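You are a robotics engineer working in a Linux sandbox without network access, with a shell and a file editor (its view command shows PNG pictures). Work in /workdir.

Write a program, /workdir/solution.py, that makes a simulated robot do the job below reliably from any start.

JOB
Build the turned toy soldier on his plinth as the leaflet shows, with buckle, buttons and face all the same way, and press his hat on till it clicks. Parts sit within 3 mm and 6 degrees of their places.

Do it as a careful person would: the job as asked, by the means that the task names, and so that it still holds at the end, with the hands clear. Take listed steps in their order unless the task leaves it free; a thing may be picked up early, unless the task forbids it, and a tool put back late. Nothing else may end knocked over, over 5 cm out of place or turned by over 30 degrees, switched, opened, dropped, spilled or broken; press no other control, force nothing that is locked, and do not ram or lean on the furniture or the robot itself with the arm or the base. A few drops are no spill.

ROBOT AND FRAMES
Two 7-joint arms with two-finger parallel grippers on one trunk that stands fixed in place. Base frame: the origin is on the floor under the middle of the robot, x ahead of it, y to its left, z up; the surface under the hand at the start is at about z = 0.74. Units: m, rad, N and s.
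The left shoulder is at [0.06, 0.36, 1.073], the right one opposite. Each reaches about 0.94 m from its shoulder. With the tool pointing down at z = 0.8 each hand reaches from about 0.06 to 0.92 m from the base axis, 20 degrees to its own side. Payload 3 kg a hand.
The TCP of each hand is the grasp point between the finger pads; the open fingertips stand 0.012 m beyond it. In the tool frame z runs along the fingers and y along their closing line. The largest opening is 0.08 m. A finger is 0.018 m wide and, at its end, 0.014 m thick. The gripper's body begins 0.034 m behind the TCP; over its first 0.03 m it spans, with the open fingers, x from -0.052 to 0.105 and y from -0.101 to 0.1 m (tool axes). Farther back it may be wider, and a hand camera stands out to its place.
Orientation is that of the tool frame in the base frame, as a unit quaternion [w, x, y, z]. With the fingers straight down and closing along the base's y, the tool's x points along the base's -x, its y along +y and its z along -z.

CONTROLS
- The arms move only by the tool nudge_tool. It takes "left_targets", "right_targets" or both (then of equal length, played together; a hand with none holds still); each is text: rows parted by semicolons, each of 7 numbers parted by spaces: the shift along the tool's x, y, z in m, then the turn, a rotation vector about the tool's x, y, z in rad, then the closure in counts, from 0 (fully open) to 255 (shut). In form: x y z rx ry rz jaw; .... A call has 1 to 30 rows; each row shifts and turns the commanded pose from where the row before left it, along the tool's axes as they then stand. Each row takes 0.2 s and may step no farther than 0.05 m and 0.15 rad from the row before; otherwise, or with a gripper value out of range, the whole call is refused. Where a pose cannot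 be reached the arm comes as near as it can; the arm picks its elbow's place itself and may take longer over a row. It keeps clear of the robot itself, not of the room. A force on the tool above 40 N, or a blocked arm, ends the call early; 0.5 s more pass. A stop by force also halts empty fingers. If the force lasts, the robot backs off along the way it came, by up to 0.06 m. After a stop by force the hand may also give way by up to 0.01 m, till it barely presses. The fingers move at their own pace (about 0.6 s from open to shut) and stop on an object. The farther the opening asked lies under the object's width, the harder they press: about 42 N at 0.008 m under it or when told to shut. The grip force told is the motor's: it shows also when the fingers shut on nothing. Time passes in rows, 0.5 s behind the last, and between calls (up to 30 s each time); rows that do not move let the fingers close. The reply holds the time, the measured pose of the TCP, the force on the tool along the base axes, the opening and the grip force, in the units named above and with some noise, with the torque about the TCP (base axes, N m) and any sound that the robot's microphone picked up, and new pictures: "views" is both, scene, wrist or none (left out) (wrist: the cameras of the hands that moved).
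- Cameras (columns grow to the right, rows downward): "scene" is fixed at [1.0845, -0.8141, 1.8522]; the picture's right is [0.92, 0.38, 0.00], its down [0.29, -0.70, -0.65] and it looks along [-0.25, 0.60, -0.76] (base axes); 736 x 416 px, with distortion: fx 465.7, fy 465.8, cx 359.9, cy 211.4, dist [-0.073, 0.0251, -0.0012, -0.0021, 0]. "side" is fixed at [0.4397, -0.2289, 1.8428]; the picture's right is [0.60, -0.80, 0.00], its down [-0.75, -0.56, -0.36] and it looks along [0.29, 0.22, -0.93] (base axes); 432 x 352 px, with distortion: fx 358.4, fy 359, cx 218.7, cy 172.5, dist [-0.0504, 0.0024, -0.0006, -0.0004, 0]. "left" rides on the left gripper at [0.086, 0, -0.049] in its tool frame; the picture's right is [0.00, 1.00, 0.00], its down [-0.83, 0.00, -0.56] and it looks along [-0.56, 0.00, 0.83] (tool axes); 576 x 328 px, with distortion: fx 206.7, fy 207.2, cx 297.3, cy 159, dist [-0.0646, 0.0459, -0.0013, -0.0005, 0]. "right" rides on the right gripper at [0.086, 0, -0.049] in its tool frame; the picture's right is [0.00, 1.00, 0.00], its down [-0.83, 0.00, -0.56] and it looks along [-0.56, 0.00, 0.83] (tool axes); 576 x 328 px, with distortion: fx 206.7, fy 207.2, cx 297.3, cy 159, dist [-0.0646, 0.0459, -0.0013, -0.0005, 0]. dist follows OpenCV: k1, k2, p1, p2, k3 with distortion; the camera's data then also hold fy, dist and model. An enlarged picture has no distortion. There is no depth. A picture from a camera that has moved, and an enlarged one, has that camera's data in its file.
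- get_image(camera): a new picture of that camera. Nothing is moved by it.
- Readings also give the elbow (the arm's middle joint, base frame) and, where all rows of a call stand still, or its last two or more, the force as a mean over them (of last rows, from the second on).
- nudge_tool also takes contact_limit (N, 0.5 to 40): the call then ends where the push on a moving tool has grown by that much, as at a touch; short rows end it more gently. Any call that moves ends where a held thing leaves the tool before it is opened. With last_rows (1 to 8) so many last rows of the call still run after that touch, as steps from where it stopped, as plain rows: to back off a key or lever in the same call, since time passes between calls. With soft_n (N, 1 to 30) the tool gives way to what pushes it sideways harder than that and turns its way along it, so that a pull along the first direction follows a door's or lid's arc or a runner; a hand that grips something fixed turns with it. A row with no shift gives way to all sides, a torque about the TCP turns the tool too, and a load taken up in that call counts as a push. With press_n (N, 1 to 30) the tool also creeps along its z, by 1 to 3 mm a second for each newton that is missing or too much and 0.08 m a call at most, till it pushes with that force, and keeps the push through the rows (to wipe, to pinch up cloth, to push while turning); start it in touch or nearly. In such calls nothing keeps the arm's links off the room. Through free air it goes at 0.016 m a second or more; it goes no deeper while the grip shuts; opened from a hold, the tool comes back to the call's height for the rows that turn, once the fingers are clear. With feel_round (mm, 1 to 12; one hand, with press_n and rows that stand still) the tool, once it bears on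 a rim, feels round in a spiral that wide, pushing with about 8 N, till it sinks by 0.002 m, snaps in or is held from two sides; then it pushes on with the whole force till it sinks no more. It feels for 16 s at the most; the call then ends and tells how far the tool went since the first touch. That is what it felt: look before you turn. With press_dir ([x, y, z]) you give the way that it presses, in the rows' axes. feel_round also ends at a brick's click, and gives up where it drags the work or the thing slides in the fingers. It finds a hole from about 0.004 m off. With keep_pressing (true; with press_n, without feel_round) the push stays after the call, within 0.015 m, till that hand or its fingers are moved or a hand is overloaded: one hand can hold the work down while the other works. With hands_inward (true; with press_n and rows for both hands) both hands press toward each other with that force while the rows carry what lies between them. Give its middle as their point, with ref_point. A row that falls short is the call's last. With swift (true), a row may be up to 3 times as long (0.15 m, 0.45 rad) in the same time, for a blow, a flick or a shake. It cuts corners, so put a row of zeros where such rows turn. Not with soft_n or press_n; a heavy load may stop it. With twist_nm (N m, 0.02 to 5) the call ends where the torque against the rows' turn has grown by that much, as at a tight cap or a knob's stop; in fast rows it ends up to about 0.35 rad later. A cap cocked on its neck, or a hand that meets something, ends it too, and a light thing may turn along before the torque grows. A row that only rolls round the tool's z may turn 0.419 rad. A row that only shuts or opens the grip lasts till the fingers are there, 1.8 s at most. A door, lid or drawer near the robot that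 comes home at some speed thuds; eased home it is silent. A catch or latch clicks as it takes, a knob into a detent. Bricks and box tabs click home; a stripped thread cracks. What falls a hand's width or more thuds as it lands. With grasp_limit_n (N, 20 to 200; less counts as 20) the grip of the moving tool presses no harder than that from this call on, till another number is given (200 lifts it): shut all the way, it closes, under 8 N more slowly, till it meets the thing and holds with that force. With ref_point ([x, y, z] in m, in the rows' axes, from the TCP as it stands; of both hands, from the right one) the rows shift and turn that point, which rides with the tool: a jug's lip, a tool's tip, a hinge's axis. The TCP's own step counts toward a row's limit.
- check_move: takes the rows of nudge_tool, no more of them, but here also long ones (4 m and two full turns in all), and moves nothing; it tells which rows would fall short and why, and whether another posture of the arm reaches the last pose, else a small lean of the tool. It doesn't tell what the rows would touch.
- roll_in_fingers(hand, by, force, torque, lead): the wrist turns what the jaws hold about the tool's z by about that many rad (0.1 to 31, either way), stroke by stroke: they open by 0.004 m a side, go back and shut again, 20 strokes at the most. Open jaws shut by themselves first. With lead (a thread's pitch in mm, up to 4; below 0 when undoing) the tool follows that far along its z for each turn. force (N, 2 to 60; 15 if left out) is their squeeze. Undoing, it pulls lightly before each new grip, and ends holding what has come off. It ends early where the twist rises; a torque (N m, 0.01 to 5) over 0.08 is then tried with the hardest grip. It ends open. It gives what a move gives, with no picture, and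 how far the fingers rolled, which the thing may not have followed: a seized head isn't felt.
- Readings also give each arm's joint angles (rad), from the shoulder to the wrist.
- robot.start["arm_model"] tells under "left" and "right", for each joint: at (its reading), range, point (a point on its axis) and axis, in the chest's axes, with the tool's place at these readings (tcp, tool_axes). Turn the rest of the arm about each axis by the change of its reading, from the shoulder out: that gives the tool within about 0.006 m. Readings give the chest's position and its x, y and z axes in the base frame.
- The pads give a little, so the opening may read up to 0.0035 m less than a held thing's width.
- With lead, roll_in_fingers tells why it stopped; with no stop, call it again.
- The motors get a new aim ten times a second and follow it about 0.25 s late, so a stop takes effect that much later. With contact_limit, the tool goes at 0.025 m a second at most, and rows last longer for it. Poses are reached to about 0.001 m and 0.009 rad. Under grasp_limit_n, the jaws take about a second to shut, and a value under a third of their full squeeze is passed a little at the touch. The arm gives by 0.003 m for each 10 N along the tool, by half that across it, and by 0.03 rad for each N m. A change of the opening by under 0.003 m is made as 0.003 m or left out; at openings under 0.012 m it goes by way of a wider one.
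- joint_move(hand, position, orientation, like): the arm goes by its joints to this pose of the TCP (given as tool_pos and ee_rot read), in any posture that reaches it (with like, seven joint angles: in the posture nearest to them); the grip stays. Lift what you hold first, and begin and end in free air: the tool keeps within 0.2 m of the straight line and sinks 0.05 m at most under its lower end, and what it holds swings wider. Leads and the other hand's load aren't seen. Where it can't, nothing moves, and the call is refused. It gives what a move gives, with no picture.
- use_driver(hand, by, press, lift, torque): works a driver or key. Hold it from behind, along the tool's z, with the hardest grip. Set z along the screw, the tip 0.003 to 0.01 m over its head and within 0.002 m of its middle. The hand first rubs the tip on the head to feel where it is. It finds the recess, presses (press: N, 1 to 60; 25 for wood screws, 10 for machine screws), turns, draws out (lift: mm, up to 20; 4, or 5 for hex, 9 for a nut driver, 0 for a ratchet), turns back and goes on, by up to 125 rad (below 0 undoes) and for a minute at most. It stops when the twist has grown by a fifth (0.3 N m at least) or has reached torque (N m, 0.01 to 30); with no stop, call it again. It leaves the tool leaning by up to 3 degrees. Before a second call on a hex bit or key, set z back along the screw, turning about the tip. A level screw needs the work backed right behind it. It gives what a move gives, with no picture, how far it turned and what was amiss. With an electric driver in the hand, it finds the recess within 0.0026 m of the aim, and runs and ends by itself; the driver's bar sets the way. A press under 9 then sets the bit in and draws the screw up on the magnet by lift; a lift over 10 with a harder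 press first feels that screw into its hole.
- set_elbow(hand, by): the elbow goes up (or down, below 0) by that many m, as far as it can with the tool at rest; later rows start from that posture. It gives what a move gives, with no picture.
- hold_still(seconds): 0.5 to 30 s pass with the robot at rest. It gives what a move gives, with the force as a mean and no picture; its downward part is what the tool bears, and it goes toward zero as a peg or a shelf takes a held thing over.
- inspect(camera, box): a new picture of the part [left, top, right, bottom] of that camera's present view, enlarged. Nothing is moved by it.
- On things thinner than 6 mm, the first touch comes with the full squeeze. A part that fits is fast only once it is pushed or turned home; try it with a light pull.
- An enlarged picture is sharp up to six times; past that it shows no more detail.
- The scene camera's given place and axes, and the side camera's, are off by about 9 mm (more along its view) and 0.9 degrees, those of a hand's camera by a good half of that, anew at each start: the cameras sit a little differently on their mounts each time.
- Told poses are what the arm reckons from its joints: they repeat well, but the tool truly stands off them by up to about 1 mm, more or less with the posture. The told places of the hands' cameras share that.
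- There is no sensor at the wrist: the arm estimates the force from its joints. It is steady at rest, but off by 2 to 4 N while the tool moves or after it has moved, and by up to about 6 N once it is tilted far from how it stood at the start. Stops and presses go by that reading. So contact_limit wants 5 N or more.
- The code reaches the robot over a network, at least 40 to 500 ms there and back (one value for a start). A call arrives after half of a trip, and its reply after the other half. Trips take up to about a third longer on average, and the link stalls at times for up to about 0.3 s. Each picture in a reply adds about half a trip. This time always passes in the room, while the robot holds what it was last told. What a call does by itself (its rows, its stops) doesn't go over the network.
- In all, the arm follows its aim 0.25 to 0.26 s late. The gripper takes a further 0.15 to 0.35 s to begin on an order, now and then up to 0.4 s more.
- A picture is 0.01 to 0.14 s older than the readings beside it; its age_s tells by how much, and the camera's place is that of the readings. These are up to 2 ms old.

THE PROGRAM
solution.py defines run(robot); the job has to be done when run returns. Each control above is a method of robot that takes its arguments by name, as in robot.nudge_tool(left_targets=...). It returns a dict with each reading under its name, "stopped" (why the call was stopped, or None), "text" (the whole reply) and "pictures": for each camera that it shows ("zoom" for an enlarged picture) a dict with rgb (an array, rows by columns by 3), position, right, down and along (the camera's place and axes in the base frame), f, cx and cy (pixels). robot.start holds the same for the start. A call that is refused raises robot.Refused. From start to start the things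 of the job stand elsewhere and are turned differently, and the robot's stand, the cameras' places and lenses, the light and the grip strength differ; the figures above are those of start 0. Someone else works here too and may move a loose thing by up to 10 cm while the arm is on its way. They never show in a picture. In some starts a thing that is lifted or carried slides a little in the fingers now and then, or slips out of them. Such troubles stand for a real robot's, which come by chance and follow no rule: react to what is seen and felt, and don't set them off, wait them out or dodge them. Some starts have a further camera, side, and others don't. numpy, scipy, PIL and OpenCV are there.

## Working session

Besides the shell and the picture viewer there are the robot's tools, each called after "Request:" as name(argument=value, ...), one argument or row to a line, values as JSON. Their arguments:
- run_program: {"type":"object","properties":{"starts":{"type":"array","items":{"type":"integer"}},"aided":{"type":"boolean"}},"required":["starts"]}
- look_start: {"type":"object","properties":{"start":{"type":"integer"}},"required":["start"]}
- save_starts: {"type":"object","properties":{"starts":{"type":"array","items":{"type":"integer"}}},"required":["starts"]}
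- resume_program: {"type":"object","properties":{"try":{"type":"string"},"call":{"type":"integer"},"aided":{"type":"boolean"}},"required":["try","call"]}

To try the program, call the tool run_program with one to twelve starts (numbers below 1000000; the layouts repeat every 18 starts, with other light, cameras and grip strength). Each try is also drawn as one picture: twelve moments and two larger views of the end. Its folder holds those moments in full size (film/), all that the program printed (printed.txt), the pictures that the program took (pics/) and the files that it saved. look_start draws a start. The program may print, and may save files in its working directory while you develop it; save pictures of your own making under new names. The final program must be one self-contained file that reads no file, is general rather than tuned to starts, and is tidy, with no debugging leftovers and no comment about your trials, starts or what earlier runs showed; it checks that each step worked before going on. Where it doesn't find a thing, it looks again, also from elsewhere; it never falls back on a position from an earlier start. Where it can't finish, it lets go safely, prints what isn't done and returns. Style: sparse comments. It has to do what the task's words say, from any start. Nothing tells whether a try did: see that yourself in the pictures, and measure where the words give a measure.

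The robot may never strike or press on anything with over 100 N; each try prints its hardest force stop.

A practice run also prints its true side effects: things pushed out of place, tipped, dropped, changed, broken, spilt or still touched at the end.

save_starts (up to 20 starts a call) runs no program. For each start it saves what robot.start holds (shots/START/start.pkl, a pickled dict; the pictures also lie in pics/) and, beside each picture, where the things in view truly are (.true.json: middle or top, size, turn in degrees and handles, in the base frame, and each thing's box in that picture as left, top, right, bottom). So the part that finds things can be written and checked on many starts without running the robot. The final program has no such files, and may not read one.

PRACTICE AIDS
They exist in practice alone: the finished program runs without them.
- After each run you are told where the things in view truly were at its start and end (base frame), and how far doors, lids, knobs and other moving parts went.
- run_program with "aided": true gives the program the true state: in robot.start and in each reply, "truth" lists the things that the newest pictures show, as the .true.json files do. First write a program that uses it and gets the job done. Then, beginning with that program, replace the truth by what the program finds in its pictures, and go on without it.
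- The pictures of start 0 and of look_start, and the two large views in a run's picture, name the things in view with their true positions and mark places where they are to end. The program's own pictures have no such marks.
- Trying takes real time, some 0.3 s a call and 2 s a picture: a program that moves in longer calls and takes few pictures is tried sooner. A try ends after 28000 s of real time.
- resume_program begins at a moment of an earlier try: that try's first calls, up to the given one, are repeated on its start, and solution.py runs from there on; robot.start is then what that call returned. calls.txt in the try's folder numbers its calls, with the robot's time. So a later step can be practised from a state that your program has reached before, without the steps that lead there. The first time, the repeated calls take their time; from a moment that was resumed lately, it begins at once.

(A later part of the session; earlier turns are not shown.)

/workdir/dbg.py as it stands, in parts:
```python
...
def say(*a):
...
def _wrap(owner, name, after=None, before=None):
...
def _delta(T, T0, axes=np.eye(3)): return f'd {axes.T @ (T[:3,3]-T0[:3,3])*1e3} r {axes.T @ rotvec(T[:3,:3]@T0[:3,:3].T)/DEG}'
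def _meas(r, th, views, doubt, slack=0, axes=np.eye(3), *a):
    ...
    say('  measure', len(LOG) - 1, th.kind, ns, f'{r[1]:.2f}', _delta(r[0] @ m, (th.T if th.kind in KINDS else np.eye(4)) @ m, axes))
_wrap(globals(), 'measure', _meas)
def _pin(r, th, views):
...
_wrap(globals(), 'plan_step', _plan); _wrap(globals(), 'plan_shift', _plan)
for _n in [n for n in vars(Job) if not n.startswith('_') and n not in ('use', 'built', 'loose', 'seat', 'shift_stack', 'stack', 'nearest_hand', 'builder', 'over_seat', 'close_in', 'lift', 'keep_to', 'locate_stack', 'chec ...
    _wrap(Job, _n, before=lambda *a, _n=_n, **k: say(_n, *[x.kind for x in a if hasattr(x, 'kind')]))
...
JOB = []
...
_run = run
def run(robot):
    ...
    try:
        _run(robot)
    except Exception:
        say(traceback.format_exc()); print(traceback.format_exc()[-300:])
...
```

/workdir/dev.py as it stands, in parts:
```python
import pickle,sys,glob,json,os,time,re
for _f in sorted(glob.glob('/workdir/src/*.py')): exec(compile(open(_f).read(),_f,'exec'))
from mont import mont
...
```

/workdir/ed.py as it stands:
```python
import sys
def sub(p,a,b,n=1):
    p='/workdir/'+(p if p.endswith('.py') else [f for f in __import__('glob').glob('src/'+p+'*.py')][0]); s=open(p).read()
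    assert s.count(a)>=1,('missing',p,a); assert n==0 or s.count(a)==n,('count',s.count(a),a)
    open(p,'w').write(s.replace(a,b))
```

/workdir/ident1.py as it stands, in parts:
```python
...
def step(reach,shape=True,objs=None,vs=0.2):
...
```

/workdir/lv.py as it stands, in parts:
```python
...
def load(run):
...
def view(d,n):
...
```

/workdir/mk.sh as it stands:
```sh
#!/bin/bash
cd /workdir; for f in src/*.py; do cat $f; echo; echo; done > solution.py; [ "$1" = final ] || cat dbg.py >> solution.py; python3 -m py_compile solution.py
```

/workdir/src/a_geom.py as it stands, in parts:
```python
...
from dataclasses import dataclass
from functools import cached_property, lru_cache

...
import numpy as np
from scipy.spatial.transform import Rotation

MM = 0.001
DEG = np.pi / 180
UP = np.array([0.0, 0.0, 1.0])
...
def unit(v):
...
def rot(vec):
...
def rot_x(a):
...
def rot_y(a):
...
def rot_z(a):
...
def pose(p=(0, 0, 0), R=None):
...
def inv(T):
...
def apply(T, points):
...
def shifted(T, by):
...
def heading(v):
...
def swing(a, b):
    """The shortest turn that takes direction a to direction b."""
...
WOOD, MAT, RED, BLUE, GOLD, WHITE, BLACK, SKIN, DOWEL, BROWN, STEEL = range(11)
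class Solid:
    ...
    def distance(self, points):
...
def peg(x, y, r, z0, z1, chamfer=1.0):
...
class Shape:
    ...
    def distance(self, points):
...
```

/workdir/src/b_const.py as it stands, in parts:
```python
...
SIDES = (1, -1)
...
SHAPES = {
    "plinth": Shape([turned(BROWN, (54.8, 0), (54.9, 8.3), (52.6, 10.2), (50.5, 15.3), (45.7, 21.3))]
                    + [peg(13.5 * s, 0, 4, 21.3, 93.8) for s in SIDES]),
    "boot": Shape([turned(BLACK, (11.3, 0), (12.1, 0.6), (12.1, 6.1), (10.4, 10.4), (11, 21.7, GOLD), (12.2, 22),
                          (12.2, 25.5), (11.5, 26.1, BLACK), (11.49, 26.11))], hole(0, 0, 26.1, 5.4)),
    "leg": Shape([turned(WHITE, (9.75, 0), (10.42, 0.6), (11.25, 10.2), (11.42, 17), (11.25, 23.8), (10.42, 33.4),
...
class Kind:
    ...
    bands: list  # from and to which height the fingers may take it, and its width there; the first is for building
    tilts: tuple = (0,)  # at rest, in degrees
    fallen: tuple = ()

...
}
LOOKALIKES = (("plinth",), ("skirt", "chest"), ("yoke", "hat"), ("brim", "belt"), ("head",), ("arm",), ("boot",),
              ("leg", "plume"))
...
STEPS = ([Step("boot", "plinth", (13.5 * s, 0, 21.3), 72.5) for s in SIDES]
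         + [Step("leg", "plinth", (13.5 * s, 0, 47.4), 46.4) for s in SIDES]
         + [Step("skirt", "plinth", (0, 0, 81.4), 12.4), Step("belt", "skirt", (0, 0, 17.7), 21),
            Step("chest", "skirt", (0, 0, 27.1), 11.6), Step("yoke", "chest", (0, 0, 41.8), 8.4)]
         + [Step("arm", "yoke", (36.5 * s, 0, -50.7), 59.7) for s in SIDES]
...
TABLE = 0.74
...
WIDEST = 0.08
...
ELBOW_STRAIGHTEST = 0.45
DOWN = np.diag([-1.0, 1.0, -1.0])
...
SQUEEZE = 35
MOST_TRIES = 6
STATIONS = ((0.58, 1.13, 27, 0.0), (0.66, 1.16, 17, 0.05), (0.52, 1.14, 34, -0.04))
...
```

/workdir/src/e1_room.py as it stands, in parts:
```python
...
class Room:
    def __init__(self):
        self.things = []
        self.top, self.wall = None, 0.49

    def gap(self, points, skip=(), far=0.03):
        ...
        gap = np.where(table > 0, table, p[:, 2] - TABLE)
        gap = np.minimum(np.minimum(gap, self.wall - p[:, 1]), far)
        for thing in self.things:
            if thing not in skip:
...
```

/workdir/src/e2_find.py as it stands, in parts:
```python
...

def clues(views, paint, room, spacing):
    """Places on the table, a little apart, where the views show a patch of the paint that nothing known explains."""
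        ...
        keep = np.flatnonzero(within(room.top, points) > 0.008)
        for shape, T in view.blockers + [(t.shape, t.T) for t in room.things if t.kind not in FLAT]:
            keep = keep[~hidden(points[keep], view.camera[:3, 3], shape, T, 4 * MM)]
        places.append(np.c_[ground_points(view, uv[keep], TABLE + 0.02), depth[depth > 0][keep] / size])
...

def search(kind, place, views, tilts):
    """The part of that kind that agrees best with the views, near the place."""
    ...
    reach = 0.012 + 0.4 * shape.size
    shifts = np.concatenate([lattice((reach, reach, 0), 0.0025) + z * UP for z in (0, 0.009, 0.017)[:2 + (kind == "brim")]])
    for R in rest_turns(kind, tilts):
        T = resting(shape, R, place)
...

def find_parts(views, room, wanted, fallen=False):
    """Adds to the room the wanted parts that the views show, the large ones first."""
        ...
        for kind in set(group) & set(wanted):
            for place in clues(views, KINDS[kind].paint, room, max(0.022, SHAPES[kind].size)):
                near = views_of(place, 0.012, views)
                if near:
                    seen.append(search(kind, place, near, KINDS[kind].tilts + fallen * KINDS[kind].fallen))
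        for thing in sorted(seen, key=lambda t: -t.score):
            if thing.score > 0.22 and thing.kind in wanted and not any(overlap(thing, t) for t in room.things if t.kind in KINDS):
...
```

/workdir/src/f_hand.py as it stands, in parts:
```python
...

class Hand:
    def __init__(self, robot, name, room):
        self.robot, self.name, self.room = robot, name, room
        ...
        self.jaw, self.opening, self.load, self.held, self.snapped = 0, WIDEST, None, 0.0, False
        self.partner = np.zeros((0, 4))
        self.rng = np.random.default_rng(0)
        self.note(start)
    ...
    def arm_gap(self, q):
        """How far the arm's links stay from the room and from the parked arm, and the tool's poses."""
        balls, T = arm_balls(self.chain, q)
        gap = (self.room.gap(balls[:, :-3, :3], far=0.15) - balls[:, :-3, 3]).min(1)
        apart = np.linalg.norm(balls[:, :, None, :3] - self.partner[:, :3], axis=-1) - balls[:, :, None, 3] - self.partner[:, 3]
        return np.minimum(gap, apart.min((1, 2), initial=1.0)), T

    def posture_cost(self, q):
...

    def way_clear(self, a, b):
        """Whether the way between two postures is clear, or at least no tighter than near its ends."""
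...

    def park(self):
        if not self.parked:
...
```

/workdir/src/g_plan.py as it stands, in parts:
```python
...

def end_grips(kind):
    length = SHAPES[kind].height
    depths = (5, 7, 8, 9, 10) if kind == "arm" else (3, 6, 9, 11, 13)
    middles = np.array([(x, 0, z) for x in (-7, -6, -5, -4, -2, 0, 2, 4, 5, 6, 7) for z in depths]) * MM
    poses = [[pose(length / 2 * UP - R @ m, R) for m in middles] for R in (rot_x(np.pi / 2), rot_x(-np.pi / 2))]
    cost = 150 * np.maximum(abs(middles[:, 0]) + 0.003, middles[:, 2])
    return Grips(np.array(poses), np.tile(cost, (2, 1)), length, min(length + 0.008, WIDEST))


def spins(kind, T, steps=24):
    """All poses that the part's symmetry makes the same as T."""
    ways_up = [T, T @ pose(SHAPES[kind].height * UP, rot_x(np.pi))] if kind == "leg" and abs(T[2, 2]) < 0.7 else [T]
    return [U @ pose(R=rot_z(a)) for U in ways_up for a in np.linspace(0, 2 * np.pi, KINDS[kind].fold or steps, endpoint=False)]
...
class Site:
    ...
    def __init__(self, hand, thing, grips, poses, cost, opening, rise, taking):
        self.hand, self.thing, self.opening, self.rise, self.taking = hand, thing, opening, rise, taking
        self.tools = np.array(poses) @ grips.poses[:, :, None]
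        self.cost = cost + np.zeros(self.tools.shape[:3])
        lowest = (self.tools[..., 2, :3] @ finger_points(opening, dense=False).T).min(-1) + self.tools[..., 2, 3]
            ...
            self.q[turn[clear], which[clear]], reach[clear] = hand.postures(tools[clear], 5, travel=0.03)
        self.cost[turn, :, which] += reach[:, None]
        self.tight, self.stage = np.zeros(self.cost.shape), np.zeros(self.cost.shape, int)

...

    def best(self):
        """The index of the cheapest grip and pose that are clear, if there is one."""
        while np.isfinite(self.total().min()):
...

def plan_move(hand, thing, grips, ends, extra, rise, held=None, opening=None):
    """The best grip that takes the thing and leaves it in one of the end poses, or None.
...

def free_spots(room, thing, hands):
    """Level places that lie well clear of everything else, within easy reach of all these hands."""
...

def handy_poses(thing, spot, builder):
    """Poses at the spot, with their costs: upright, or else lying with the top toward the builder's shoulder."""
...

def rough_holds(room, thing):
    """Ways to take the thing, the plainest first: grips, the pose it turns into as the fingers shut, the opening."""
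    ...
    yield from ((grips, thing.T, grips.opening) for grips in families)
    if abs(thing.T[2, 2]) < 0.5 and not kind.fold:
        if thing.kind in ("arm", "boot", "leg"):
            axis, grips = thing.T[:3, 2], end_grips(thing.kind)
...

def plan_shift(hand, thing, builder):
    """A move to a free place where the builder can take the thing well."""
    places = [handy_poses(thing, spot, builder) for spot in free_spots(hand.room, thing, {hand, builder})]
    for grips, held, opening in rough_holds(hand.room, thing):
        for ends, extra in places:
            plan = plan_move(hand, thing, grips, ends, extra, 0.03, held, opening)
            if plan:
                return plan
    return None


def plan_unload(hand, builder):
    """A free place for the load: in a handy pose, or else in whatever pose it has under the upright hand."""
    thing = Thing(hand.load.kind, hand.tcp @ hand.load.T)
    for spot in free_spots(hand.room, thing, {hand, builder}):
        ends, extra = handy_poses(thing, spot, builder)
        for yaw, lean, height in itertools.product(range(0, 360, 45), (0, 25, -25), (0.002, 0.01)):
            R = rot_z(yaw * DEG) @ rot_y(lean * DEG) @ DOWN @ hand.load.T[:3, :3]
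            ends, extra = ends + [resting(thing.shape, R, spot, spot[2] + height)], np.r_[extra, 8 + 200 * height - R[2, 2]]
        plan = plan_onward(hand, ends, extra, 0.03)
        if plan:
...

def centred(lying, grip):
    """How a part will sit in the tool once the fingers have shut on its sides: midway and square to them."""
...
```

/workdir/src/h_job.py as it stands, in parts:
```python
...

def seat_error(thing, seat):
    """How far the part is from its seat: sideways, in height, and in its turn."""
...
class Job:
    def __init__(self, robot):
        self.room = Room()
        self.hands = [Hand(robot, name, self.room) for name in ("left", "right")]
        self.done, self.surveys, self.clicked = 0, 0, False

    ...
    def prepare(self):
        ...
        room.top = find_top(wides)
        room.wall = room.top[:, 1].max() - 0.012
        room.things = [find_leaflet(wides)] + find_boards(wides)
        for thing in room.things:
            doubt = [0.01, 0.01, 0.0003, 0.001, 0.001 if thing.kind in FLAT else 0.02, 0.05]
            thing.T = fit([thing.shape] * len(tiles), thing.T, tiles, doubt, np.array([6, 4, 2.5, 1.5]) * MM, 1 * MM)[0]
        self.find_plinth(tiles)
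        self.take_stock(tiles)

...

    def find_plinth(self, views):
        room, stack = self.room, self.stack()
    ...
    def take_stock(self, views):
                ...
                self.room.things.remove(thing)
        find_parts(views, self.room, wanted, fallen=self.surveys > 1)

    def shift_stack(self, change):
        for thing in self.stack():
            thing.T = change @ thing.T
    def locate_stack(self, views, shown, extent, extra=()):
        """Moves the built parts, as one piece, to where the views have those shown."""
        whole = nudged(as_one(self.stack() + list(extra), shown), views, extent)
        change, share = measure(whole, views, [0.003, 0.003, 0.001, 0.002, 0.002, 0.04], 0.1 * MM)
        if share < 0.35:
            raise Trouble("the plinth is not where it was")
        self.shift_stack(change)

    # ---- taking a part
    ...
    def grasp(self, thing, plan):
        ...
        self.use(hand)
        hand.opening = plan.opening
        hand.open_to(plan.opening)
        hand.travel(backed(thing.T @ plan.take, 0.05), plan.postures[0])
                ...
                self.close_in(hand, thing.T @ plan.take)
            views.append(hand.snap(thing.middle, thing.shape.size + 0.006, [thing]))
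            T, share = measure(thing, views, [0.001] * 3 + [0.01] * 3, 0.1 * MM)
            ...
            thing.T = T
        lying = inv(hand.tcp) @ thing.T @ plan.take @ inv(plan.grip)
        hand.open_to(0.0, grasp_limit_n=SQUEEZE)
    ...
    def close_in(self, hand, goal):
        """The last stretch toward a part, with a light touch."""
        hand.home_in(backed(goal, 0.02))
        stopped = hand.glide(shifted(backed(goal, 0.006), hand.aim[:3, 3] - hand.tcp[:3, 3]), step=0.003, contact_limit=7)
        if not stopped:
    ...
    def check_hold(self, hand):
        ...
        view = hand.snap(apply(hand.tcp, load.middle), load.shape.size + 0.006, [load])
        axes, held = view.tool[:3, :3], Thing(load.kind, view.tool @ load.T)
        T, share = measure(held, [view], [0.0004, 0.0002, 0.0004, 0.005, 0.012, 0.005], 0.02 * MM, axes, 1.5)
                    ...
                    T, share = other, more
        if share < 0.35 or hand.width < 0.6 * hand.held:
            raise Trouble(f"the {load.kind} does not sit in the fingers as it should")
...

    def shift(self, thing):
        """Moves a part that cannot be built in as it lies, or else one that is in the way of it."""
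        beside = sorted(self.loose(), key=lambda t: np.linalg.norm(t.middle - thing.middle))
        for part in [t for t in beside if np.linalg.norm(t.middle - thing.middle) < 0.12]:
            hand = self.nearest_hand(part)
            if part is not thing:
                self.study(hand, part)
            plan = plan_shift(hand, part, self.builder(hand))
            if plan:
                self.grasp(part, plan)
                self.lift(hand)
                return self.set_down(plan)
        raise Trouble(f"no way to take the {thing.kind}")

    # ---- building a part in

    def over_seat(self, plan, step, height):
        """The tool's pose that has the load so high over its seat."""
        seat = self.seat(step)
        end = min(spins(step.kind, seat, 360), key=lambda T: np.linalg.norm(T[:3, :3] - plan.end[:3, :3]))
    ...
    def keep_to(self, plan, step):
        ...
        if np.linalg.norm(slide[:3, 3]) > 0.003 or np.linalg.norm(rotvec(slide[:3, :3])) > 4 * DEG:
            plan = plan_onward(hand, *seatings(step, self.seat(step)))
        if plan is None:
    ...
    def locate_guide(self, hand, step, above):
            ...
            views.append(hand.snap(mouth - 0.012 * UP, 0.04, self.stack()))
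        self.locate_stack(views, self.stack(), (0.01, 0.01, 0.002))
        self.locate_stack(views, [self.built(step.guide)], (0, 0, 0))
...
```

```bash
cd /workdir && mkdir -p bak && cp -r src bak/src017 && cp dbg.py bak/dbg017.py && python3 - <<'E'
from ed import sub
import re
def cut(p,a,b,new):
    import glob
    f=glob.glob('/workdir/src/'+p+'*.py')[0]; s=open(f).read(); i=s.index(a); j=s.index(b,i) if b else len(s)
    open(f,'w').write(s[:i]+new+s[j:])
open('ed.py','a').write('''
def cut(p,a,b,new):
    import glob
    f=glob.glob('/workdir/src/'+p+'*.py')[0]; s=open(f).read(); assert s.count(a)==1,(a,s.count(a)); i=s.index(a); j=s.index(b,i) if b else len(s)
    open(f,'w').write(s[:i]+new+s[j:])
''')
sub('a_','from functools import cached_property, lru_cache','from functools import cached_property, lru_cache, partial')
sub('a_','from scipy.spatial.transform','from scipy.sparse.csgraph import dijkstra\nfrom scipy.spatial.transform')
cut('b_','    tilts: tuple','LOOKALIKES','''    steady: float = 0  # the tilt from which it surely falls back upright; all tilts are in degrees
    tilts: tuple = (0,)  # as it is laid out
    fallen: tuple = ()


KINDS = {
    "plinth": Kind(BROWN, 2, []),
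    "boot": Kind(BLACK, 0, [(19, 25.5, 24.4)], 30, (0, 90), (180,)),
    "leg": Kind(WHITE, 0, [(10, 24, 22.8)], 20, (0, 90)),
    "skirt": Kind(RED, 2, [(0.3, 7.8, 56)], 50, fallen=(114, 135)),
    "belt": Kind(BLACK, 1, [(0.7, 8.2, 48.9)], 60, fallen=(90,)),
    "chest": Kind(RED, 1, [(22, 37, 52.2)], 30, fallen=(86, 156)),
    "yoke": Kind(BLUE, 2, [(12.5, 21.8, 8)], 50, fallen=(90, 129)),
    "arm": Kind(RED, 0, [(59.7, 68.1, 20.9), (38, 50, 12.7), (26, 38, 12.7), (14, 26, 12.7)], 0, (85,), (180,)),
    "head": Kind(SKIN, 1, [(11, 28, 39.2)], 30, fallen=(89, 135)),
    "brim": Kind(BLACK, 0, [(0.8, 3.9, 51.8)], 60),
    "hat": Kind(BLUE, 0, [(26, 32.6, 42.4)], 30, fallen=(87, 180)),
    "plume": Kind(WHITE, 0, [(20.6, 28, 15.8)], 0, (0, 85)),
}
''')
sub('b_','MOST_TRIES = 6','''MOST_TRIES = 10
AIMS = np.array([(0, 0), (0, 0), (1.2, 0), (-1.2, 0), (0, 1.2), (0, -1.2)]) * MM''')
sub('e1','''        self.things = []
        self.top, self.wall = None, 0.49
''','''        self.things, self.mishaps = [], []
        self.top, self.wall, self.brink = None, 0.49, -0.68
''')
sub('e1','''        gap = np.minimum(np.minimum(gap, self.wall - p[:, 1]), far)
''','''        gap = np.minimum(np.minimum(gap, far), np.minimum(self.wall - p[:, 1], p[:, 1] - self.brink))
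''')

# ---- hand
sub('f_','''class Hand:
''','''def shortest_way(postures, clear):
    """The shortest chain of clear ways from the first posture to the second, or None."""
    length, checked = np.abs(postures[:, None] - postures).max(-1) + 0.3, set()
    for _ in range(400):
        cost, onward = dijkstra(length, indices=1, return_predecessors=True)
        if np.isinf(cost[0]):
            break
        way = [0]
        while way[-1] != 1:
            way.append(onward[way[-1]])
        for a, b in sorted(set(zip(way, way[1:])) - checked):
            if not clear(postures[a], postures[b]):
                length[a, b] = length[b, a] = np.inf
                break
            checked.add((a, b))
        else:
            return postures[way[1:]]
    return None


class Hand:
''')
sub('f_','''        self.partner = np.zeros((0, 4))
''','''        self.partner, self.refused = np.zeros((0, 4)), []
''')
sub('f_','''        """How far the arm's links stay from the room and from the parked arm, and the tool's poses."""
''','''        """How far the arm's links stay from the room, the parked arm and refused postures; and the tool's poses."""
''')
sub('f_','''        return np.minimum(gap, apart.min((1, 2), initial=1.0)), T
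''','''        for posture in self.refused:
            gap = np.minimum(gap, 0.04 * np.abs(q - posture).max(1))
        return np.minimum(gap, apart.min((1, 2), initial=1.0)), T
''')
cut('f_','    def way_clear','    def park','''    def way_clear(self, a, b, wary=False):
        """Whether the way between two postures is clear, or at least no tighter than near its ends.

        A wary way also keeps the load well over the table."""
        travelled = np.linspace(0, np.abs(b - a).max(), int(np.abs(b - a).max() / 0.04) + 2)
        arm, T = self.arm_gap(np.linspace(a, b, len(travelled)))
        inside = within(self.room.top, T[:, :3, 3]) if wary else np.zeros(1)
        if inside.min() < min(inside[0], inside[-1], 0.1) - 0.015:
            return False
        for dense in (False, True):
            gap = np.minimum(arm + 0.01, self.room.gap(spread(T, self.body(dense))).min(1))
            wanted = np.minimum(gap[0] + 0.05 * travelled, gap[-1] + 0.05 * travelled[::-1]) - 0.002
            if (gap < np.minimum(wanted, 0.022) - (0 if dense else 0.02)).any():
                return False
        return True

    def waypoints(self, ends):
        """Free postures above both ends of a way and between them, and some scattered about those."""
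        frames, raised = self.chain.forward(ends)[0], []
        for rise, back, T in itertools.product((0.04, 0.08, 0.14, 0.2, 0.28), (0.0, 0.5, 1.0), frames):
            raised.append(shifted(T, rise * (UP + back * unit((self.chain.shoulder - T[:3, 3]) * [1, 1, 0]))))
        q, reached = self.chain.solve(np.array(raised), np.tile(ends, (15, 1)))
        between = np.tile(np.linspace(*ends, 6)[1:-1], (4, 1))
        frames = self.chain.forward(between)[0]
        line = np.linspace(*self.chain.forward(ends)[0][:, :3, 3], 6)[1:-1]
        frames[:, :3, 3] = np.concatenate([line + rise * UP for rise in (0.03, 0.08, 0.14, 0.22)])
        between, found = self.chain.solve(frames, between)
        scattered = np.linspace(*ends, 60)[self.rng.permutation(60)] + self.rng.normal((0, -0.3, 0, 0, 0, 0, 0), 0.25, (60, 7))
        q = np.r_[q[reached], between[found], np.clip(scattered, self.chain.low + 0.15, self.chain.high - 0.15)]
        return q[self.free(q, 0.008) & (q[:, 3] > ELBOW_STRAIGHTEST)][:55]

    def route(self, goal):
        """Postures to pass through on a clear way to the goal posture."""
        if self.way_clear(self.q, goal, bool(self.load)):
            return [goal]
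        ends = np.array([self.q, goal])
        for wary in (True, False, False)[not self.load:]:
            stops = self.waypoints(ends)
            if wary:
                inside = within(self.room.top, self.chain.forward(np.r_[ends, stops])[0][:, :3, 3])
                stops = stops[inside[2:] > min(*inside[:2], 0.1) - 0.015]
            way = shortest_way(np.r_[ends, stops], partial(self.way_clear, wary=wary))
            if way is not None:
                return way
        raise Trouble(f"no clear way for the {self.name} arm")

    def free(self, q, spare=0.0):
        arm, T = self.arm_gap(q)
        return (arm > 0.01) & (self.room.gap(spread(T, self.body())).min(1) > 0.012 + spare)

    def swing_to(self, goal, frame=None):
        """Goes by the joints, in halves where the way is long, bowed or refused; tells whether it got there."""
        frames = self.chain.forward(np.linspace(self.q, goal, 9))[0]
        way, span = frames[:, :3, 3], np.abs(goal - self.q).max()
        bow = np.linalg.norm(way - np.linspace(way[0], way[-1], 9), axis=1).max()
        if span < 1.6 and bow < 0.1 and way[:, 2].min() > way[::8, 2].min() - 0.03:
            aim = frames[-1] if frame is None else frame
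            x, y, z, w = Rotation.from_matrix(aim[:3, :3]).as_quat().tolist()
            try:
                stopped = self.note(self.robot.joint_move(hand=self.name, position=(aim[:3, 3] - self.offset).tolist(),
                                                          orientation=[w, x, y, z], like=goal.tolist()))
            except self.robot.Refused:
                if span < 0.5:
                    self.refused.append(goal)
                    return False
            else:
                self.aim = self.tcp if stopped else aim
                if stopped:
                    raise Trouble(stopped)
                return frame is not None or np.abs(goal - self.q).max() < 0.2
        return self.swing_to((self.q + goal) / 2) and self.swing_to(goal, frame)

    def travel(self, target, near=None):
        for _ in range(5):
            q, reached = (None, [False]) if near is None else self.chain.solve(target[None], near[None], margin=0.02)
            if not reached[0] or any(np.abs(q - posture).max() < 0.1 for posture in self.refused):
                q, cost = self.postures(target[None], 24)
                if np.isinf(cost[0]):
                    break
            *stops, goal = self.route(q[0])
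            if all(self.swing_to(stop) for stop in stops) and self.swing_to(goal, target):
                return
        raise Trouble(f"out of the {self.name} arm's reach")

''')

# ---- planner
cut('g_','def end_grips','def spins','''def end_grips(kind):
    """Grips that close along the part's axis; the yoke is taken by its plate, beside the peg."""
    length, beside = (0.009, 0.024) if kind == "yoke" else (SHAPES[kind].height, 0.0)
    depths = {"arm": (5, 7, 8, 9, 10), "yoke": (-2, 0, 2, 4, 6)}.get(kind, (3, 6, 9, 11, 13))
    middles = np.array([(x, 0, z) for x in (-7, -6, -5, -4, -2, 0, 2, 4, 5, 6, 7) for z in depths]) * MM
    turns = [rot_z(a * DEG) @ rot_x(s * np.pi / 2) for s in SIDES for a in (range(0, 360, 20) if beside else [0])]
    poses = [[pose((beside, 0, length / 2) - R @ m, R) for m in middles] for R in turns]
    cost = 150 * np.maximum(abs(middles[:, 0]) + 0.003, middles[:, 2])
    return Grips(np.array(poses), np.tile(cost, (len(turns), 1)), length, min(length + 0.008, WIDEST))


''')
sub('g_','''        self.tools = np.array(poses) @ grips.poses[:, :, None]
''','''        self.tools = poses[:, None] @ grips[:, :, None]
''')
sub('g_','''        self.cost[turn, :, which] += reach[:, None]
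''','''        for failed in hand.room.mishaps:
            reach += 1.5 * (np.linalg.norm((tools - failed) * (1, 1, 1, 10), axis=(1, 2)) < 0.45)
        self.cost[turn, :, which] += reach[:, None]
''')
sub('g_','''    def best(self):
''','''    def narrow(self):
        """Drops the turns that are no good; tells which are left."""
        kept = np.isfinite(self.cost + self.tight).any((1, 2))
        self.tools, self.cost, self.q, self.tight, self.stage = (
            a[kept] for a in (self.tools, self.cost, self.q, self.tight, self.stage))
        return kept

    def best(self):
''')
cut('g_','def plan_move','def free_spots','''def plan_move(hand, thing, grips, endings, rise, held=None, opening=None):
    """The best grip that takes the thing and leaves it in one of the end poses for that grip's turn, or None.

    The closing fingers may first turn the thing into the pose that it is held in."""
    starts, opening = spins(thing.kind, thing.T if held is None else held, 72 if opening else 24), opening or grips.opening
    take = Site(hand, thing, grips.poses, np.array([starts]), grips.cost[..., None], opening, 0.03, True)
    if take.best() is None:
        return None
    poses = grips.poses[take.narrow()]
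    ends, extra = endings(poses[:, 0, :3, :3])
    possible = np.where(np.isfinite(take.total()).any(2), 0, np.inf)
    sites = [take, Site(hand, thing, poses, ends, possible[..., None] + extra[:, None], grips.opening, rise, False)]
    for _ in range(3000):
        costs = [site.total() for site in sites]
        total = costs[0].min(2) + costs[1].min(2)
        if np.isinf(total.min()):
            break
        g = np.unravel_index(total.argmin(), total.shape)
        picks = [(*g, cost[g].argmin()) for cost in costs]
        stages = [site.stage[index] for site, index in zip(sites, picks)]
        if min(stages) == 2:
            return Plan(hand, total[g], grips, opening, inv(thing.T) @ take.tools[picks[0]], poses[g], ends[picks[1][::2]],
                        [site.q[index[::2]] for site, index in zip(sites, picks)], held is not None)
        sites[np.argmin(stages)].refine(picks[np.argmin(stages)])
    return None


def plan_onward(hand, endings, rise):
    """The best end pose for the load as it now sits in the fingers, or None."""
    grip = inv(hand.load.T)
    ends, extra = endings(grip[None, :3, :3])
    site = Site(hand, Thing(hand.load.kind, hand.tcp @ hand.load.T), grip[None, None], ends, extra, hand.opening, rise, False)
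    index = site.best()
    return index and Plan(hand, site.total()[index], None, hand.opening, None, grip, ends[index[::2]],
                          [None, site.q[index[::2]]], False)


def seatings(step, seat, turns):
    """For each turn of a grip: poses to let the part go in, and their costs."""
    drops = (0.001, 0.006, 0.012) if step.depth > 40 else (0.001,)
    ends = np.tile([shifted(T, drop * UP) for drop in drops for T in spins(step.kind, seat)], (len(turns), 1, 1, 1))
    return ends, 40 * (ends[..., 2, 3] - seat[2, 3])


def plan_step(hand, thing, step, seat):
    return plan_move(hand, thing, side_grips(step.kind), partial(seatings, step, seat), step.depth * MM + 0.015)


''')
cut('g_','def handy_poses','def rough_holds','''def put_downs(thing, spot, builder, anyhow, turns):
    """For each turn of a grip: poses at the spot with the closing line level, and their costs.

    Best is upright or near enough to fall upright, then lying with the top toward the builder's shoulder."""
    kind, shape, away = KINDS[thing.kind], thing.shape, unit((spot - builder.chain.shoulder) * (1, 1, 0))
    tools, drops = zip(*[(rot_z(heading(away) + yaw * DEG) @ rot_y(pitch * DEG) @ DOWN, drop) for yaw in range(0, 360, 45)
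                         for pitch in range(-40, 81, 10) for drop in (0.0, 0.01)[:1 + anyhow]])
    R = np.array(tools) @ turns.transpose(0, 2, 1)[:, None]
    tilt, fallen = np.round(np.arccos(R[..., 2, 2].clip(-1, 1)) / DEG), thing.T[2, 2] < 0.7
    cost = np.full(tilt.shape, 8.0 if anyhow else np.inf) + tilt / 90
    for rest in [t for t in kind.tilts + kind.fallen if 70 < t < 100 and (fallen or not kind.steady)]:
        lying = 2 + 0.6 * np.arccos((-R[..., 2] @ away).clip(-1, 1)) ** 2 + abs(tilt - rest) / 8
        cost = np.where(abs(tilt - rest) <= 16, lying, cost)
    if kind.steady:
        standing = 1.5 * tilt / kind.steady + 0.3 * (R[..., 0] @ away) ** 2 * (kind.fold == 1)
        cost = np.where(tilt <= kind.steady * (fallen or anyhow), standing, cost)
    poses = np.tile(np.eye(4), (*tilt.shape, 1, 1))
    poses[..., :3, :3], poses[..., :3, 3] = R, spot - R @ shape.middle
    poses[..., 2, 3] = spot[2] + np.where(tilt < 70, 0.001, 0.003) + drops - (R[..., 2, :] @ shape.edges[::5, :3].T).min(-1)
    return poses, cost + 200 * np.array(drops)


''')
sub('g_','''    if abs(thing.T[2, 2]) < 0.5 and not kind.fold:
''','''    if thing.kind == "yoke" and thing.T[2, 2] < -0.3:
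        yield end_grips("yoke"), resting(thing.shape, swing(thing.T[:3, 2], thing.T[:3, 2] * (1, 1, 0)) @ thing.T[:3, :3],
                                         thing.middle, apply(thing.T, thing.shape.corners)[:, 2].min()), 0.045
    if abs(thing.T[2, 2]) < 0.5 and not kind.fold:
''')
cut('g_','def plan_shift','def centred','''def plan_shift(hand, thing, builder):
    """A move to a free place where the builder can take the thing well."""
    spots = list(free_spots(hand.room, thing, {hand, builder}))
    for (grips, held, opening), spot in itertools.product(rough_holds(hand.room, thing), spots):
        plan = plan_move(hand, thing, grips, partial(put_downs, thing, spot, builder, False), 0.03, held, opening)
        if plan:
            return plan
    return None


def plan_unload(hand, builder):
    thing = Thing(hand.load.kind, hand.tcp @ hand.load.T)
    for spot in free_spots(hand.room, thing, {hand, builder}):
        plan = plan_onward(hand, partial(put_downs, thing, spot, builder, True), 0.03)
        if plan:
            return plan
    raise Trouble(f"no place to set the {thing.kind} down")


''')
E
sed -n 30,60p pt.py
```

```text
    if pl.T[0,1]<0: pl.T=pl.T@pose(R=rot_z(np.pi))
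    out=[]; t0=time.time()
    for st in STEPS:
        if os.environ.get('K',st.kind)!=st.kind:
            th=[t for t in room.things if t.kind==st.kind and not t.built][0]; th.T=[t for t in room.things if t.kind==st.guide][0].T@pose(np.array(st.seat)*MM); th.built=True; th.berth=0; continue
        g=[t for t in room.things if t.kind==st.guide][0]; seat=g.T@pose(np.array(st.seat)*MM)
        th=[t for t in room.things if t.kind==st.kind and not t.built][0]
        h=H['left' if th.middle[1]>0 else 'right']
        dz=room.gap(apply(th.T,th.shape.edges[:,:3]),[t for t in room.things if t.kind not in FLAT]).min()
        if abs(dz)<.003: th.T=shifted(th.T,-dz*UP)
        far=lambda h:np.linalg.norm((pl.T[:3,3]-h.chain.shoulder)[:2])
        b=h if far(h)<.78 else min(H.values(),key=far)
        p=plan_step(h,th,st,seat) or (plan_step(b,th,st,seat) if b is not h else None)
        for n in range(2):
            if p is None or p.cost>3:
                t1=time.time(); p2=plan_shift(h,th,b)
                if p2: out.append(f'[shift {p2.cost:.1f} w{p2.grips.width*1e3:.0f} o{p2.opening*1e3:.0f} {time.time()-t1:.0f}s]'); th.T=shifted(p2.end,-(.001 if p2.end[2,2]>.7 else .003)*UP); p=plan_step(b,th,st,seat)
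                else: break
        if p is None: out.append(f'{st.kind} NONE at {th.middle} ax {th.T[:3,2]}')
        else:
            pit=np.arctan2(p.grip[0,2],-p.grip[2,2]) if not KINDS[st.kind].fold else angle_between(p.grip[:3,2],-UP)
            p.cost>1.3 and out.append(f'{st.kind} {p.cost:.1f}/{pit/DEG:.0f}°/{(p.end[2,3]-seat[2,3])*1e3:.0f}')
        th.T=seat; th.built=True; th.berth=0
    print(lay,f'{time.time()-t0:.0f}s',' | '.join(out),flush=True)
```

```bash
cd /workdir && python3 - <<'E'
from ed import sub,cut
sub('h_','''def seat_error''','''def measure_held(held, view, usual):
    """Measures a load; where less than the usual share is found, tries how it may have slid or turned in the fingers."""
    axes, pivot = view.tool[:3, :3], view.tool[:3, 3]
    T, share = measure(held, [view], [0.0004, 0.0003, 0.0004, 0.015, 0.012, 0.015], 0.02 * MM, axes, 1.5)
    start, needed = held.T, share + 0.06
    for _ in range(3 * (share < 0.9 * usual)):
        for turn in TURNS_IN_HAND:
            guess = nudged(Thing(held.kind, turned_about(start, pivot, rot(axes @ turn))), [view], (0.01, 0, 0.01), axes)
            other, more = measure(guess, [view], [0.003, 0.0004, 0.003, 0.03, 0.1, 0.03], 0.02 * MM, axes)
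            if more > needed:
                T, share, needed = other, more, more + 0.02
        if T is start or share > min(0.6, 0.9 * usual):
            break
        start = T
    return T, share


def seat_error''')
sub('b_','AIMS = ','''TURNS_IN_HAND = np.array([(0, 0, 0)] + [s * np.array(turn) for s in SIDES for turn in (
    (0, 6, 0), (0, 13, 0), (0, 22, 0), (5, 0, 0), (12, 0, 0), (0, 0, 5), (0, 0, 12))]) * DEG
AIMS = ''')
sub('h_','self.done, self.surveys, self.clicked = 0, 0, False','self.done, self.surveys, self.presses, self.clicked = 0, 0, 0, False')
sub('h_','''        room.wall = room.top[:, 1].max() - 0.012
        room.things = [find_leaflet(wides)] + find_boards(wides)
        for thing in room.things:
            doubt = [0.01, 0.01, 0.0003, 0.001, 0.001 if thing.kind in FLAT else 0.02, 0.05]
            thing.T = fit([thing.shape] * len(tiles), thing.T, tiles, doubt, np.array([6, 4, 2.5, 1.5]) * MM, 1 * MM)[0]
        self.find_plinth(tiles)
''','''        room.wall, room.brink = room.top[:, 1].max() - 0.012, room.top[:, 1].min() - 0.1
        room.things = [find_leaflet(wides)] + find_boards(wides)
        self.fit_furniture(tiles)
        self.find_plinth(tiles)
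''')
sub('h_','''    def find_plinth''','''    def fit_furniture(self, views):
        for thing in self.room.things:
            if thing.kind not in KINDS:
                shapes, doubt = [thing.shape] * len(views), [0.01, 0.01, 0.0003, 0.001, 0.001 if thing.kind in FLAT else 0.02, 0.05]
                shifts = lattice((0.016, 0.016, 0), 0.002) if thing.kind in FLAT else np.zeros((1, 3))
                T = shifted(thing.T, shifts[edge_match(shapes, thing.T, views, shifts, 1.5 * MM, 400).argmax()])
                thing.T = fit(shapes, T, views, doubt, np.array([6, 4, 2.5, 1.5]) * MM, 1 * MM)[0]

    def find_plinth''')
sub('h_','''        find_parts(views, self.room, wanted, fallen=self.surveys > 1)
''','''        find_parts(views, self.room, wanted, fallen=self.surveys > 1)
        if self.surveys > 1 and wanted:
            find_parts(views, self.room, wanted, anyhow=True)
''')
sub('h_','''        """Moves the built parts, as one piece, to where the views have those shown."""''','''        """Moves the built parts, as one piece, to where the views have those shown; tells whether they were found."""''')
sub('h_','''        if share < 0.35:
            raise Trouble("the plinth is not where it was")
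        self.shift_stack(change)
''','''        if share > 0.35:
            self.shift_stack(change)
        return share > 0.35
''')
sub('h_','''        hand.opening = plan.opening
''','''        self.tried = [thing.T @ plan.take, plan.end @ plan.grip]
        hand.opening = plan.opening
''')
sub('h_','''        self.room = Room()
''','''        self.room, self.tried = Room(), []
''')
cut('h_','''            views.append(hand.snap(thing.middle, thing.shape.size + 0.006, [thing]))''','        lying = inv','''            view = hand.snap(thing.middle, thing.shape.size + 0.006, [thing])
            if len(outline(view, thing.shape, thing.T, 200)[0]) > 30:
                views.append(view)
                T, share = measure(thing, views, [0.001] * 3 + [0.01] * 3, 0.1 * MM)
                if share < 0.4:
                    T, share = measure(nudged(thing, views, (0.004, 0.004, 0)), views, [0.001] * 3 + [0.02] * 3, 0.1 * MM)
                if min(share, measure(Thing(thing.kind, T), [view], [0.0005] * 3 + [0.005] * 3)[1]) < 0.4:
                    raise Trouble(f"the {thing.kind} has moved")
                thing.T = T
''')
sub('h_','''        hand.home_in(backed(goal, 0.02))
''','''        hand.move(backed(goal, 0.02), step=0.005, contact_limit=9)
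        hand.home_in(backed(goal, 0.02))
''')
cut('h_','''        axes, held = view.tool''','''        if share < 0.35 or hand.width''','''        T, share = measure_held(Thing(load.kind, view.tool @ load.T), view, load.score)
''')
cut('h_','    def shift(self','    # ---- building a part in','''    def shift(self, thing):
        """Moves a part that cannot be built in as it lies, or else one that is in the way of it."""
        beside = sorted(self.loose(), key=lambda t: np.linalg.norm(t.middle - thing.middle))
        leaflet = next(t for t in self.room.things if t.kind == "leaflet")
        for part in [t for t in beside if np.linalg.norm(t.middle - thing.middle) < 0.12]:
            hand = self.nearest_hand(part)
            if part is not thing:
                self.study(hand, part)
            plan = plan_shift(hand, part, self.builder(hand))
            if not plan and leaflet.shape.distance(apply(inv(leaflet.T), part.middle)) < 0.1:
                leaflet.berth = 0.002
                plan = plan_shift(hand, part, self.builder(hand))
            if plan:
                self.grasp(part, plan)
                self.lift(hand)
                return self.set_down(plan)
        raise Trouble(f"no way to take the {thing.kind}")

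''')
sub('h_','plan = plan_onward(hand, *seatings(step, self.seat(step)))','plan = plan_onward(hand, partial(seatings, step, self.seat(step)), step.depth * MM + 0.015)')
cut('h_','''        self.locate_stack(views, self.stack(), (0.01, 0.01, 0.002))''',None,'''        if not (self.locate_stack(views, self.stack(), (0.01, 0.01, 0.002))
                and self.locate_stack(views, [self.built(step.guide)], (0, 0, 0))):
            raise Trouble("the plinth is not where it was")

    def start_on(self, plan, step, aim):
        """Tries to start the load on its pegs or in its hole, aiming by so much along and across the fingers."""
        hand, depth = plan.hand, step.depth * MM
        aside = rot_z(heading(hand.tcp[:3, 1]) - np.pi / 2)[:, :2] @ aim
        hand.home_in(shifted(self.over_seat(plan, step, depth + 0.002), aside), hand.load.T[:3, 3])
        for _ in range(4):
            before = self.height(plan, step)
            self.lower(plan, step, depth - 0.006, 0.001, 6)
            if self.height(plan, step) < depth - 0.004 or self.height(plan, step) > before - 0.0007:
                break
        return self.height(plan, step) < depth - 0.004

    def push_home(self, plan, step):
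        """Lowers the load to its seat; tells whether it truly went along."""
        hand, drop = plan.hand, max(plan.end[2, 3] - self.seat(step)[2, 3], 0.0008)
        for _ in range(3):
            if self.height(plan, step) < drop + 0.0008 or not self.lower(plan, step, drop, 0.002, 8):
                break
        self.check_hold(hand)
        _, high, turn = seat_error(Thing(step.kind, hand.tcp @ hand.load.T), self.seat(step))
        return high < step.depth * MM - 0.004 and turn < 15 * DEG

    def press(self, plan, step):
        hand = plan.hand
        for force in (16, 26, 36):
            if not hand.snapped:
                self.lower(plan, step, -0.013, 0.001, force)
        self.presses, self.clicked = self.presses + 1, self.clicked or hand.snapped
        hand.move(shifted(hand.tcp, 0.0003 * UP), step=0.002)

    def build_in(self, plan, step):
        """Brings the load over its place, measures both, and lowers it in; gives the plan that it kept to."""
        hand, depth = plan.hand, step.depth * MM
        plan = self.keep_to(plan, step)
        for aim in AIMS:
            hand.travel(self.over_seat(plan, step, depth + 0.016), plan.postures[1])
            self.locate_guide(hand, step, self.over_seat(plan, step, depth + 0.016))
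            hand.move(*(self.over_seat(plan, step, depth + h) for h in (0.016, 0.008)), step=0.012)
            plan, before = self.keep_to(plan, step), plan
            if plan is before:
                if self.start_on(plan, step, aim) and self.push_home(plan, step):
                    return plan
                hand.move(shifted(hand.aim, max(depth + 0.016 - self.height(plan, step), 0.014) * UP), step=0.004)
                plan = self.keep_to(plan, step)
        raise Trouble(f"the {step.kind} does not go in")

    def check_seat(self, hand, step, thing):
        """Looks whether the part sits in its place and counts it as built if so; forgets it if it is not there."""
        self.use(hand)
        hand.open_to(WIDEST)
        views, below, located = [], [], False
        for extent in ((0.001, 0.001, 0.006), (0.008, 0.008, step.depth * MM / 2 + 0.004)):
            thing.T = self.seat(step)
            views.append(hand.look_at(thing, views, (45, 58), KINDS[step.kind].fold == 1, self.stack()))
            below.append(hand.snap(thing.T[:3, 3] - 0.02 * UP, 0.06, self.stack() + [thing]))
            located = self.locate_stack(views + below, self.stack(), (0.006, 0.006, 0), [thing])
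            seen = [View(v.rgb, v.f, v.centre, v.camera, v.blockers + [(t.shape, t.T) for t in self.stack()], v.wood) for v in views]
            guess = Thing(step.kind, shifted(self.seat(step), (extent[2] - 0.004) * UP))
            thing.T, share = measure(nudged(guess, seen, extent), seen, [extent[0], extent[0], 0.003, 0.02, 0.02, 0.1])
            aside, high, turn = seat_error(thing, self.seat(step))
            pressed = step.kind != "hat" or self.clicked or self.presses > 2
            if located and pressed and share > 0.4 and aside < 0.0025 and abs(high) < 0.0018 and turn < 4 * DEG:
                thing.T, thing.built, thing.berth = self.seat(step), True, 0.0
                self.done += 1
                return
        if not located:
            raise Trouble("the plinth is not where it was")
        if share < 0.45:
            mouth = self.seat(step)[:3, 3] + step.depth * MM * UP
            askew = search(step.kind, mouth, seen, ANY_TILT, mouth[2] - TABLE - np.array([0, 0.006, 0.012, 0.02]))
            thing.T = askew.T
            if askew.score < 0.4:
                self.room.things.remove(thing)

    # ---- the steps

    def do_step(self, step):
        seat = self.seat(step)
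        parts = [t for t in self.loose() if t.kind == step.kind]
        if not parts:
            raise Trouble(f"no {step.kind} is to be seen")
        thing = min(parts, key=lambda t: np.linalg.norm(t.middle - seat[:3, 3]))
        hand = self.nearest_hand(thing)
        builder = self.builder(hand)
        aside, high, turn = seat_error(thing, seat)
        started = aside < 0.003 and high < step.depth * MM - 0.002 and turn < 10 * DEG
        if not started:
            self.study(hand, thing)
        plan = plan_step(hand, thing, step, seat)
        if builder is not hand and (plan is None or plan.cost > 2):
            plan = min(filter(None, (plan, plan_step(builder, thing, step, seat))), key=lambda p: p.cost, default=None)
        if plan is None:
            return self.shift(thing)
        self.grasp(thing, plan)
        hand = plan.hand
        if started:
            held = hand.tcp @ hand.load.T
            plan.end = shifted(min(spins(step.kind, seat, 360), key=lambda T: np.linalg.norm(T - held)), MM * UP)
            hand.move(self.over_seat(plan, step, high + 0.0005), step=0.002)
            self.push_home(plan, step)
        else:
            self.lift(hand)
            plan = self.build_in(plan, step)
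        if step.kind == "hat":
            self.press(plan, step)
        self.check_seat(hand, step, self.let_go(hand))

    def free_hands(self):
        for hand in self.hands:
            if not hand.parked:
                hand.withdraw()
            if hand.load:
                with contextlib.suppress(Trouble):
                    self.check_hold(hand)
                self.set_down(plan_unload(hand, self.builder(hand)))

    def regain(self):
        """After a mishap: frees the hands and finds out anew where everything is."""
        self.free_hands()
        if not self.stack():
            return self.prepare()
        views, step = self.scan()[0], STEPS[self.done]
        self.fit_furniture(views)
        self.find_plinth(views)
        offered = [t for t in self.loose() if t.kind == step.kind and t.T[2, 3] > TABLE + 0.015
                   and np.linalg.norm((t.middle - self.seat(step)[:3, 3])[:2]) < 0.012]
        self.room.things = [t for t in self.room.things if t not in offered]
        self.take_stock(views)
        if offered or sum(t.kind == step.kind for t in self.loose()) < sum(s.kind == step.kind for s in STEPS[self.done:]):
            self.room.things.append(Thing(step.kind, self.seat(step)))
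            self.check_seat(self.nearest_hand(self.built("plinth")), step, self.room.things[-1])

    def build(self):
        unsure, tries = True, 0
        while self.done < len(STEPS) and tries < MOST_TRIES:
            done, self.tried = self.done, []
            try:
                if unsure:
                    self.regain()
                unsure = False
                if self.done == done:
                    self.do_step(STEPS[done])
            except Exception as trouble:
                print(f"Looking again: {trouble}")
                unsure = True
            tries, self.room.mishaps = (tries + 1, self.room.mishaps + self.tried) if self.done == done else (0, [])

    def leave(self):
        for _ in range(3):
            with contextlib.suppress(Trouble):
                self.free_hands()
                for hand in self.hands:
                    hand.park()
                return
        print("The hands could not be taken clear.")


def run(robot):
    job = Job(robot)
    job.build()
    job.leave()
    if job.presses and not job.clicked:
        print("The hat did not click.")
    if job.done < len(STEPS):
        print("Not built in:", ", ".join(step.kind for step in STEPS[job.done:]))
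''')
# ---- finder
sub('b_','TURNS_IN_HAND = ','ANY_TILT = range(0, 181, 20)\nTURNS_IN_HAND = ')
sub('e2','def clues(views, paint, room, spacing):','def clues(views, paint, room, spacing, anyhow):')
sub('e2','''        for shape, T in view.blockers + [(t.shape, t.T) for t in room.things if t.kind not in FLAT]:
''','''        known = [t for t in room.things if t.kind not in FLAT and (not anyhow or paint in t.shape.spots[:, 7])]
        for shape, T in view.blockers + [(t.shape, t.T) for t in known]:
''')
sub('e2','def search(kind, place, views, tilts):','def search(kind, place, views, tilts, heights=None):')
sub('e2','''    shifts = np.concatenate([lattice((reach, reach, 0), 0.0025) + z * UP for z in (0, 0.009, 0.017)[:2 + (kind == "brim")]])
''','''    heights = (0, 0.009, 0.017)[:2 + (kind == "brim")] if heights is None else heights
    shifts = np.concatenate([lattice((reach, reach, 0), 0.0025) + z * UP for z in heights])
''')
sub('e2','def find_parts(views, room, wanted, fallen=False):','def find_parts(views, room, wanted, fallen=False, anyhow=False):')
sub('e2','''            for place in clues(views, KINDS[kind].paint, room, max(0.022, SHAPES[kind].size)):
                near = views_of(place, 0.012, views)
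                if near:
                    seen.append(search(kind, place, near, KINDS[kind].tilts + fallen * KINDS[kind].fallen))
''','''            tilts = ANY_TILT if anyhow else KINDS[kind].tilts + fallen * KINDS[kind].fallen
            for place in clues(views, KINDS[kind].paint, room, max(0.022, SHAPES[kind].size), anyhow):
                near = views_of(place, 0.012, views)
                if near:
                    seen.append(search(kind, place, near, tilts, (0, 0.009, 0.021, 0.037) if anyhow else None))
''')
E
python3 - <<'E'
s=open('/workdir/pt.py').read()
open('/workdir/pt.py','w').write(s)
import re
d=open('/workdir/dbg.py').read()
d=d.replace("_wrap(globals(), 'measure', _meas)","""QUIET = [0]
_wrap(globals(), 'measure', lambda *a, **k: QUIET[0] or _meas(*a, **k))
def _held(r, th, view, usual):
    QUIET[0] = 0; LOG.append(('held', th.kind, [view.n], th.T, r[0], r[1])); m = pose(th.shape.middle)
    say('  held', len(LOG) - 1, th.kind, [view.n], f'{r[1]:.2f}', _delta(r[0] @ m, th.T @ m, view.tool[:3, :3]))
_wrap(globals(), 'measure_held', _held, lambda *a: QUIET.__setitem__(0, 1))
class Spy:
    def __init__(self, robot): self.robot = robot
    def __getattr__(self, n): return getattr(self.robot, n)
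    def joint_move(self, **k):
        h = [h for h in JOB[0].hands if h.name == k['hand']][0]; q0 = h.q
        try: r = self.robot.joint_move(**k)
        except self.robot.Refused as e:
            say('REFUSED', str(e)[:100], k['hand'], q0.round(2).tolist(), np.round(k['like'], 2).tolist(), np.round(k['position'], 3).tolist()); raise
        q = np.array(r[k['hand'] + '_joint angles'])
        if abs(q - k['like']).max() > .12 or r['stopped']: say('  ASTRAY', k['hand'], q0.round(2).tolist(), np.round(k['like'], 2).tolist(), q.round(2).tolist(), r[k['hand'] + '_tool_pos'])
        return r
def _route(r, h, goal): len(r) > 1 and say('  route', len(r), f'{time.process_time() - CPU[0]:.1f}s', bool(h.load), [(T[:3, 3] * 1e3).round().tolist() for T in h.chain.forward(np.r_[[h.q], r])[0]])
CPU = [0]
_wrap(Hand, 'route', _route, lambda *a: CPU.__setitem__(0, time.process_time()))
_print = print
def print(*a, **k):
    import sys
    if sys.exc_info()[0] not in (None, Trouble) and 'file' not in k: say('Error', traceback.format_exc())
    _print(*a, **k)""")
d=d.replace("        _run(robot)\n","        _run(Spy(robot))\n").replace("'locate_stack', 'check_hold',","'locate_stack', 'check_hold', 'build', 'fit_furniture',")
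open('/workdir/dbg.py','w').write(d)
E
./mk.sh; (python3 pt.py 0 1 2 3 4 5 > v/pa.txt 2>&1 &  python3 pt.py 6 7 8 9 10 11 12 13 14 > v/pb.txt 2>&1; wait); cat v/pa.txt v/pb.txt | cut -c1-250
```

```text
0 28s leg 1.4/-70°/1 | [shift 3.5 w21 o28 1s]
1 30s [shift 2.2 w49 o59 1s] | [shift 3.1 w21 o59 4s] | [shift 5.2 w72 o80 2s]
2 20s [shift 3.4 w21 o35 2s] | [shift 3.7 w21 o28 1s]
3 40s boot 1.4/-70°/1 | [shift 4.8 w72 o80 1s] | [shift 4.6 w72 o80 19s]
4 41s leg 1.8/-60°/12 | [shift 4.7 w72 o80 13s] | [shift 3.3 w13 o20 1s]
5 44s [shift 3.6 w13 o20 13s] | [shift 3.8 w21 o28 1s]
6 26s boot 1.9/-70°/6 | [shift 2.2 w49 o59 1s] | arm 2.3/-90°/6
7 26s [shift 2.1 w49 o59 2s] | [shift 5.3 w13 o26 4s]
8 46s [shift 4.0 w26 o34 4s] | boot 1.6/50°/6 | leg 1.4/-70°/1 | [shift 3.4 w13 o20 14s] | [shift 3.5 w21 o28 0s]
Traceback (most recent call last):
  File "/workdir/pt.py", line 28, in <module>
    rb,room=world(lay); H={h:Hand(rb,h,room) for h in('left','right')}
            ~~~~~^^^^^
  File "/workdir/pt.py", line 7, in world
    F=pickle.load(open(f'v/F{LAY[lay]}.pkl','rb'))
                             ~~~^^^^^
KeyError: 9
```

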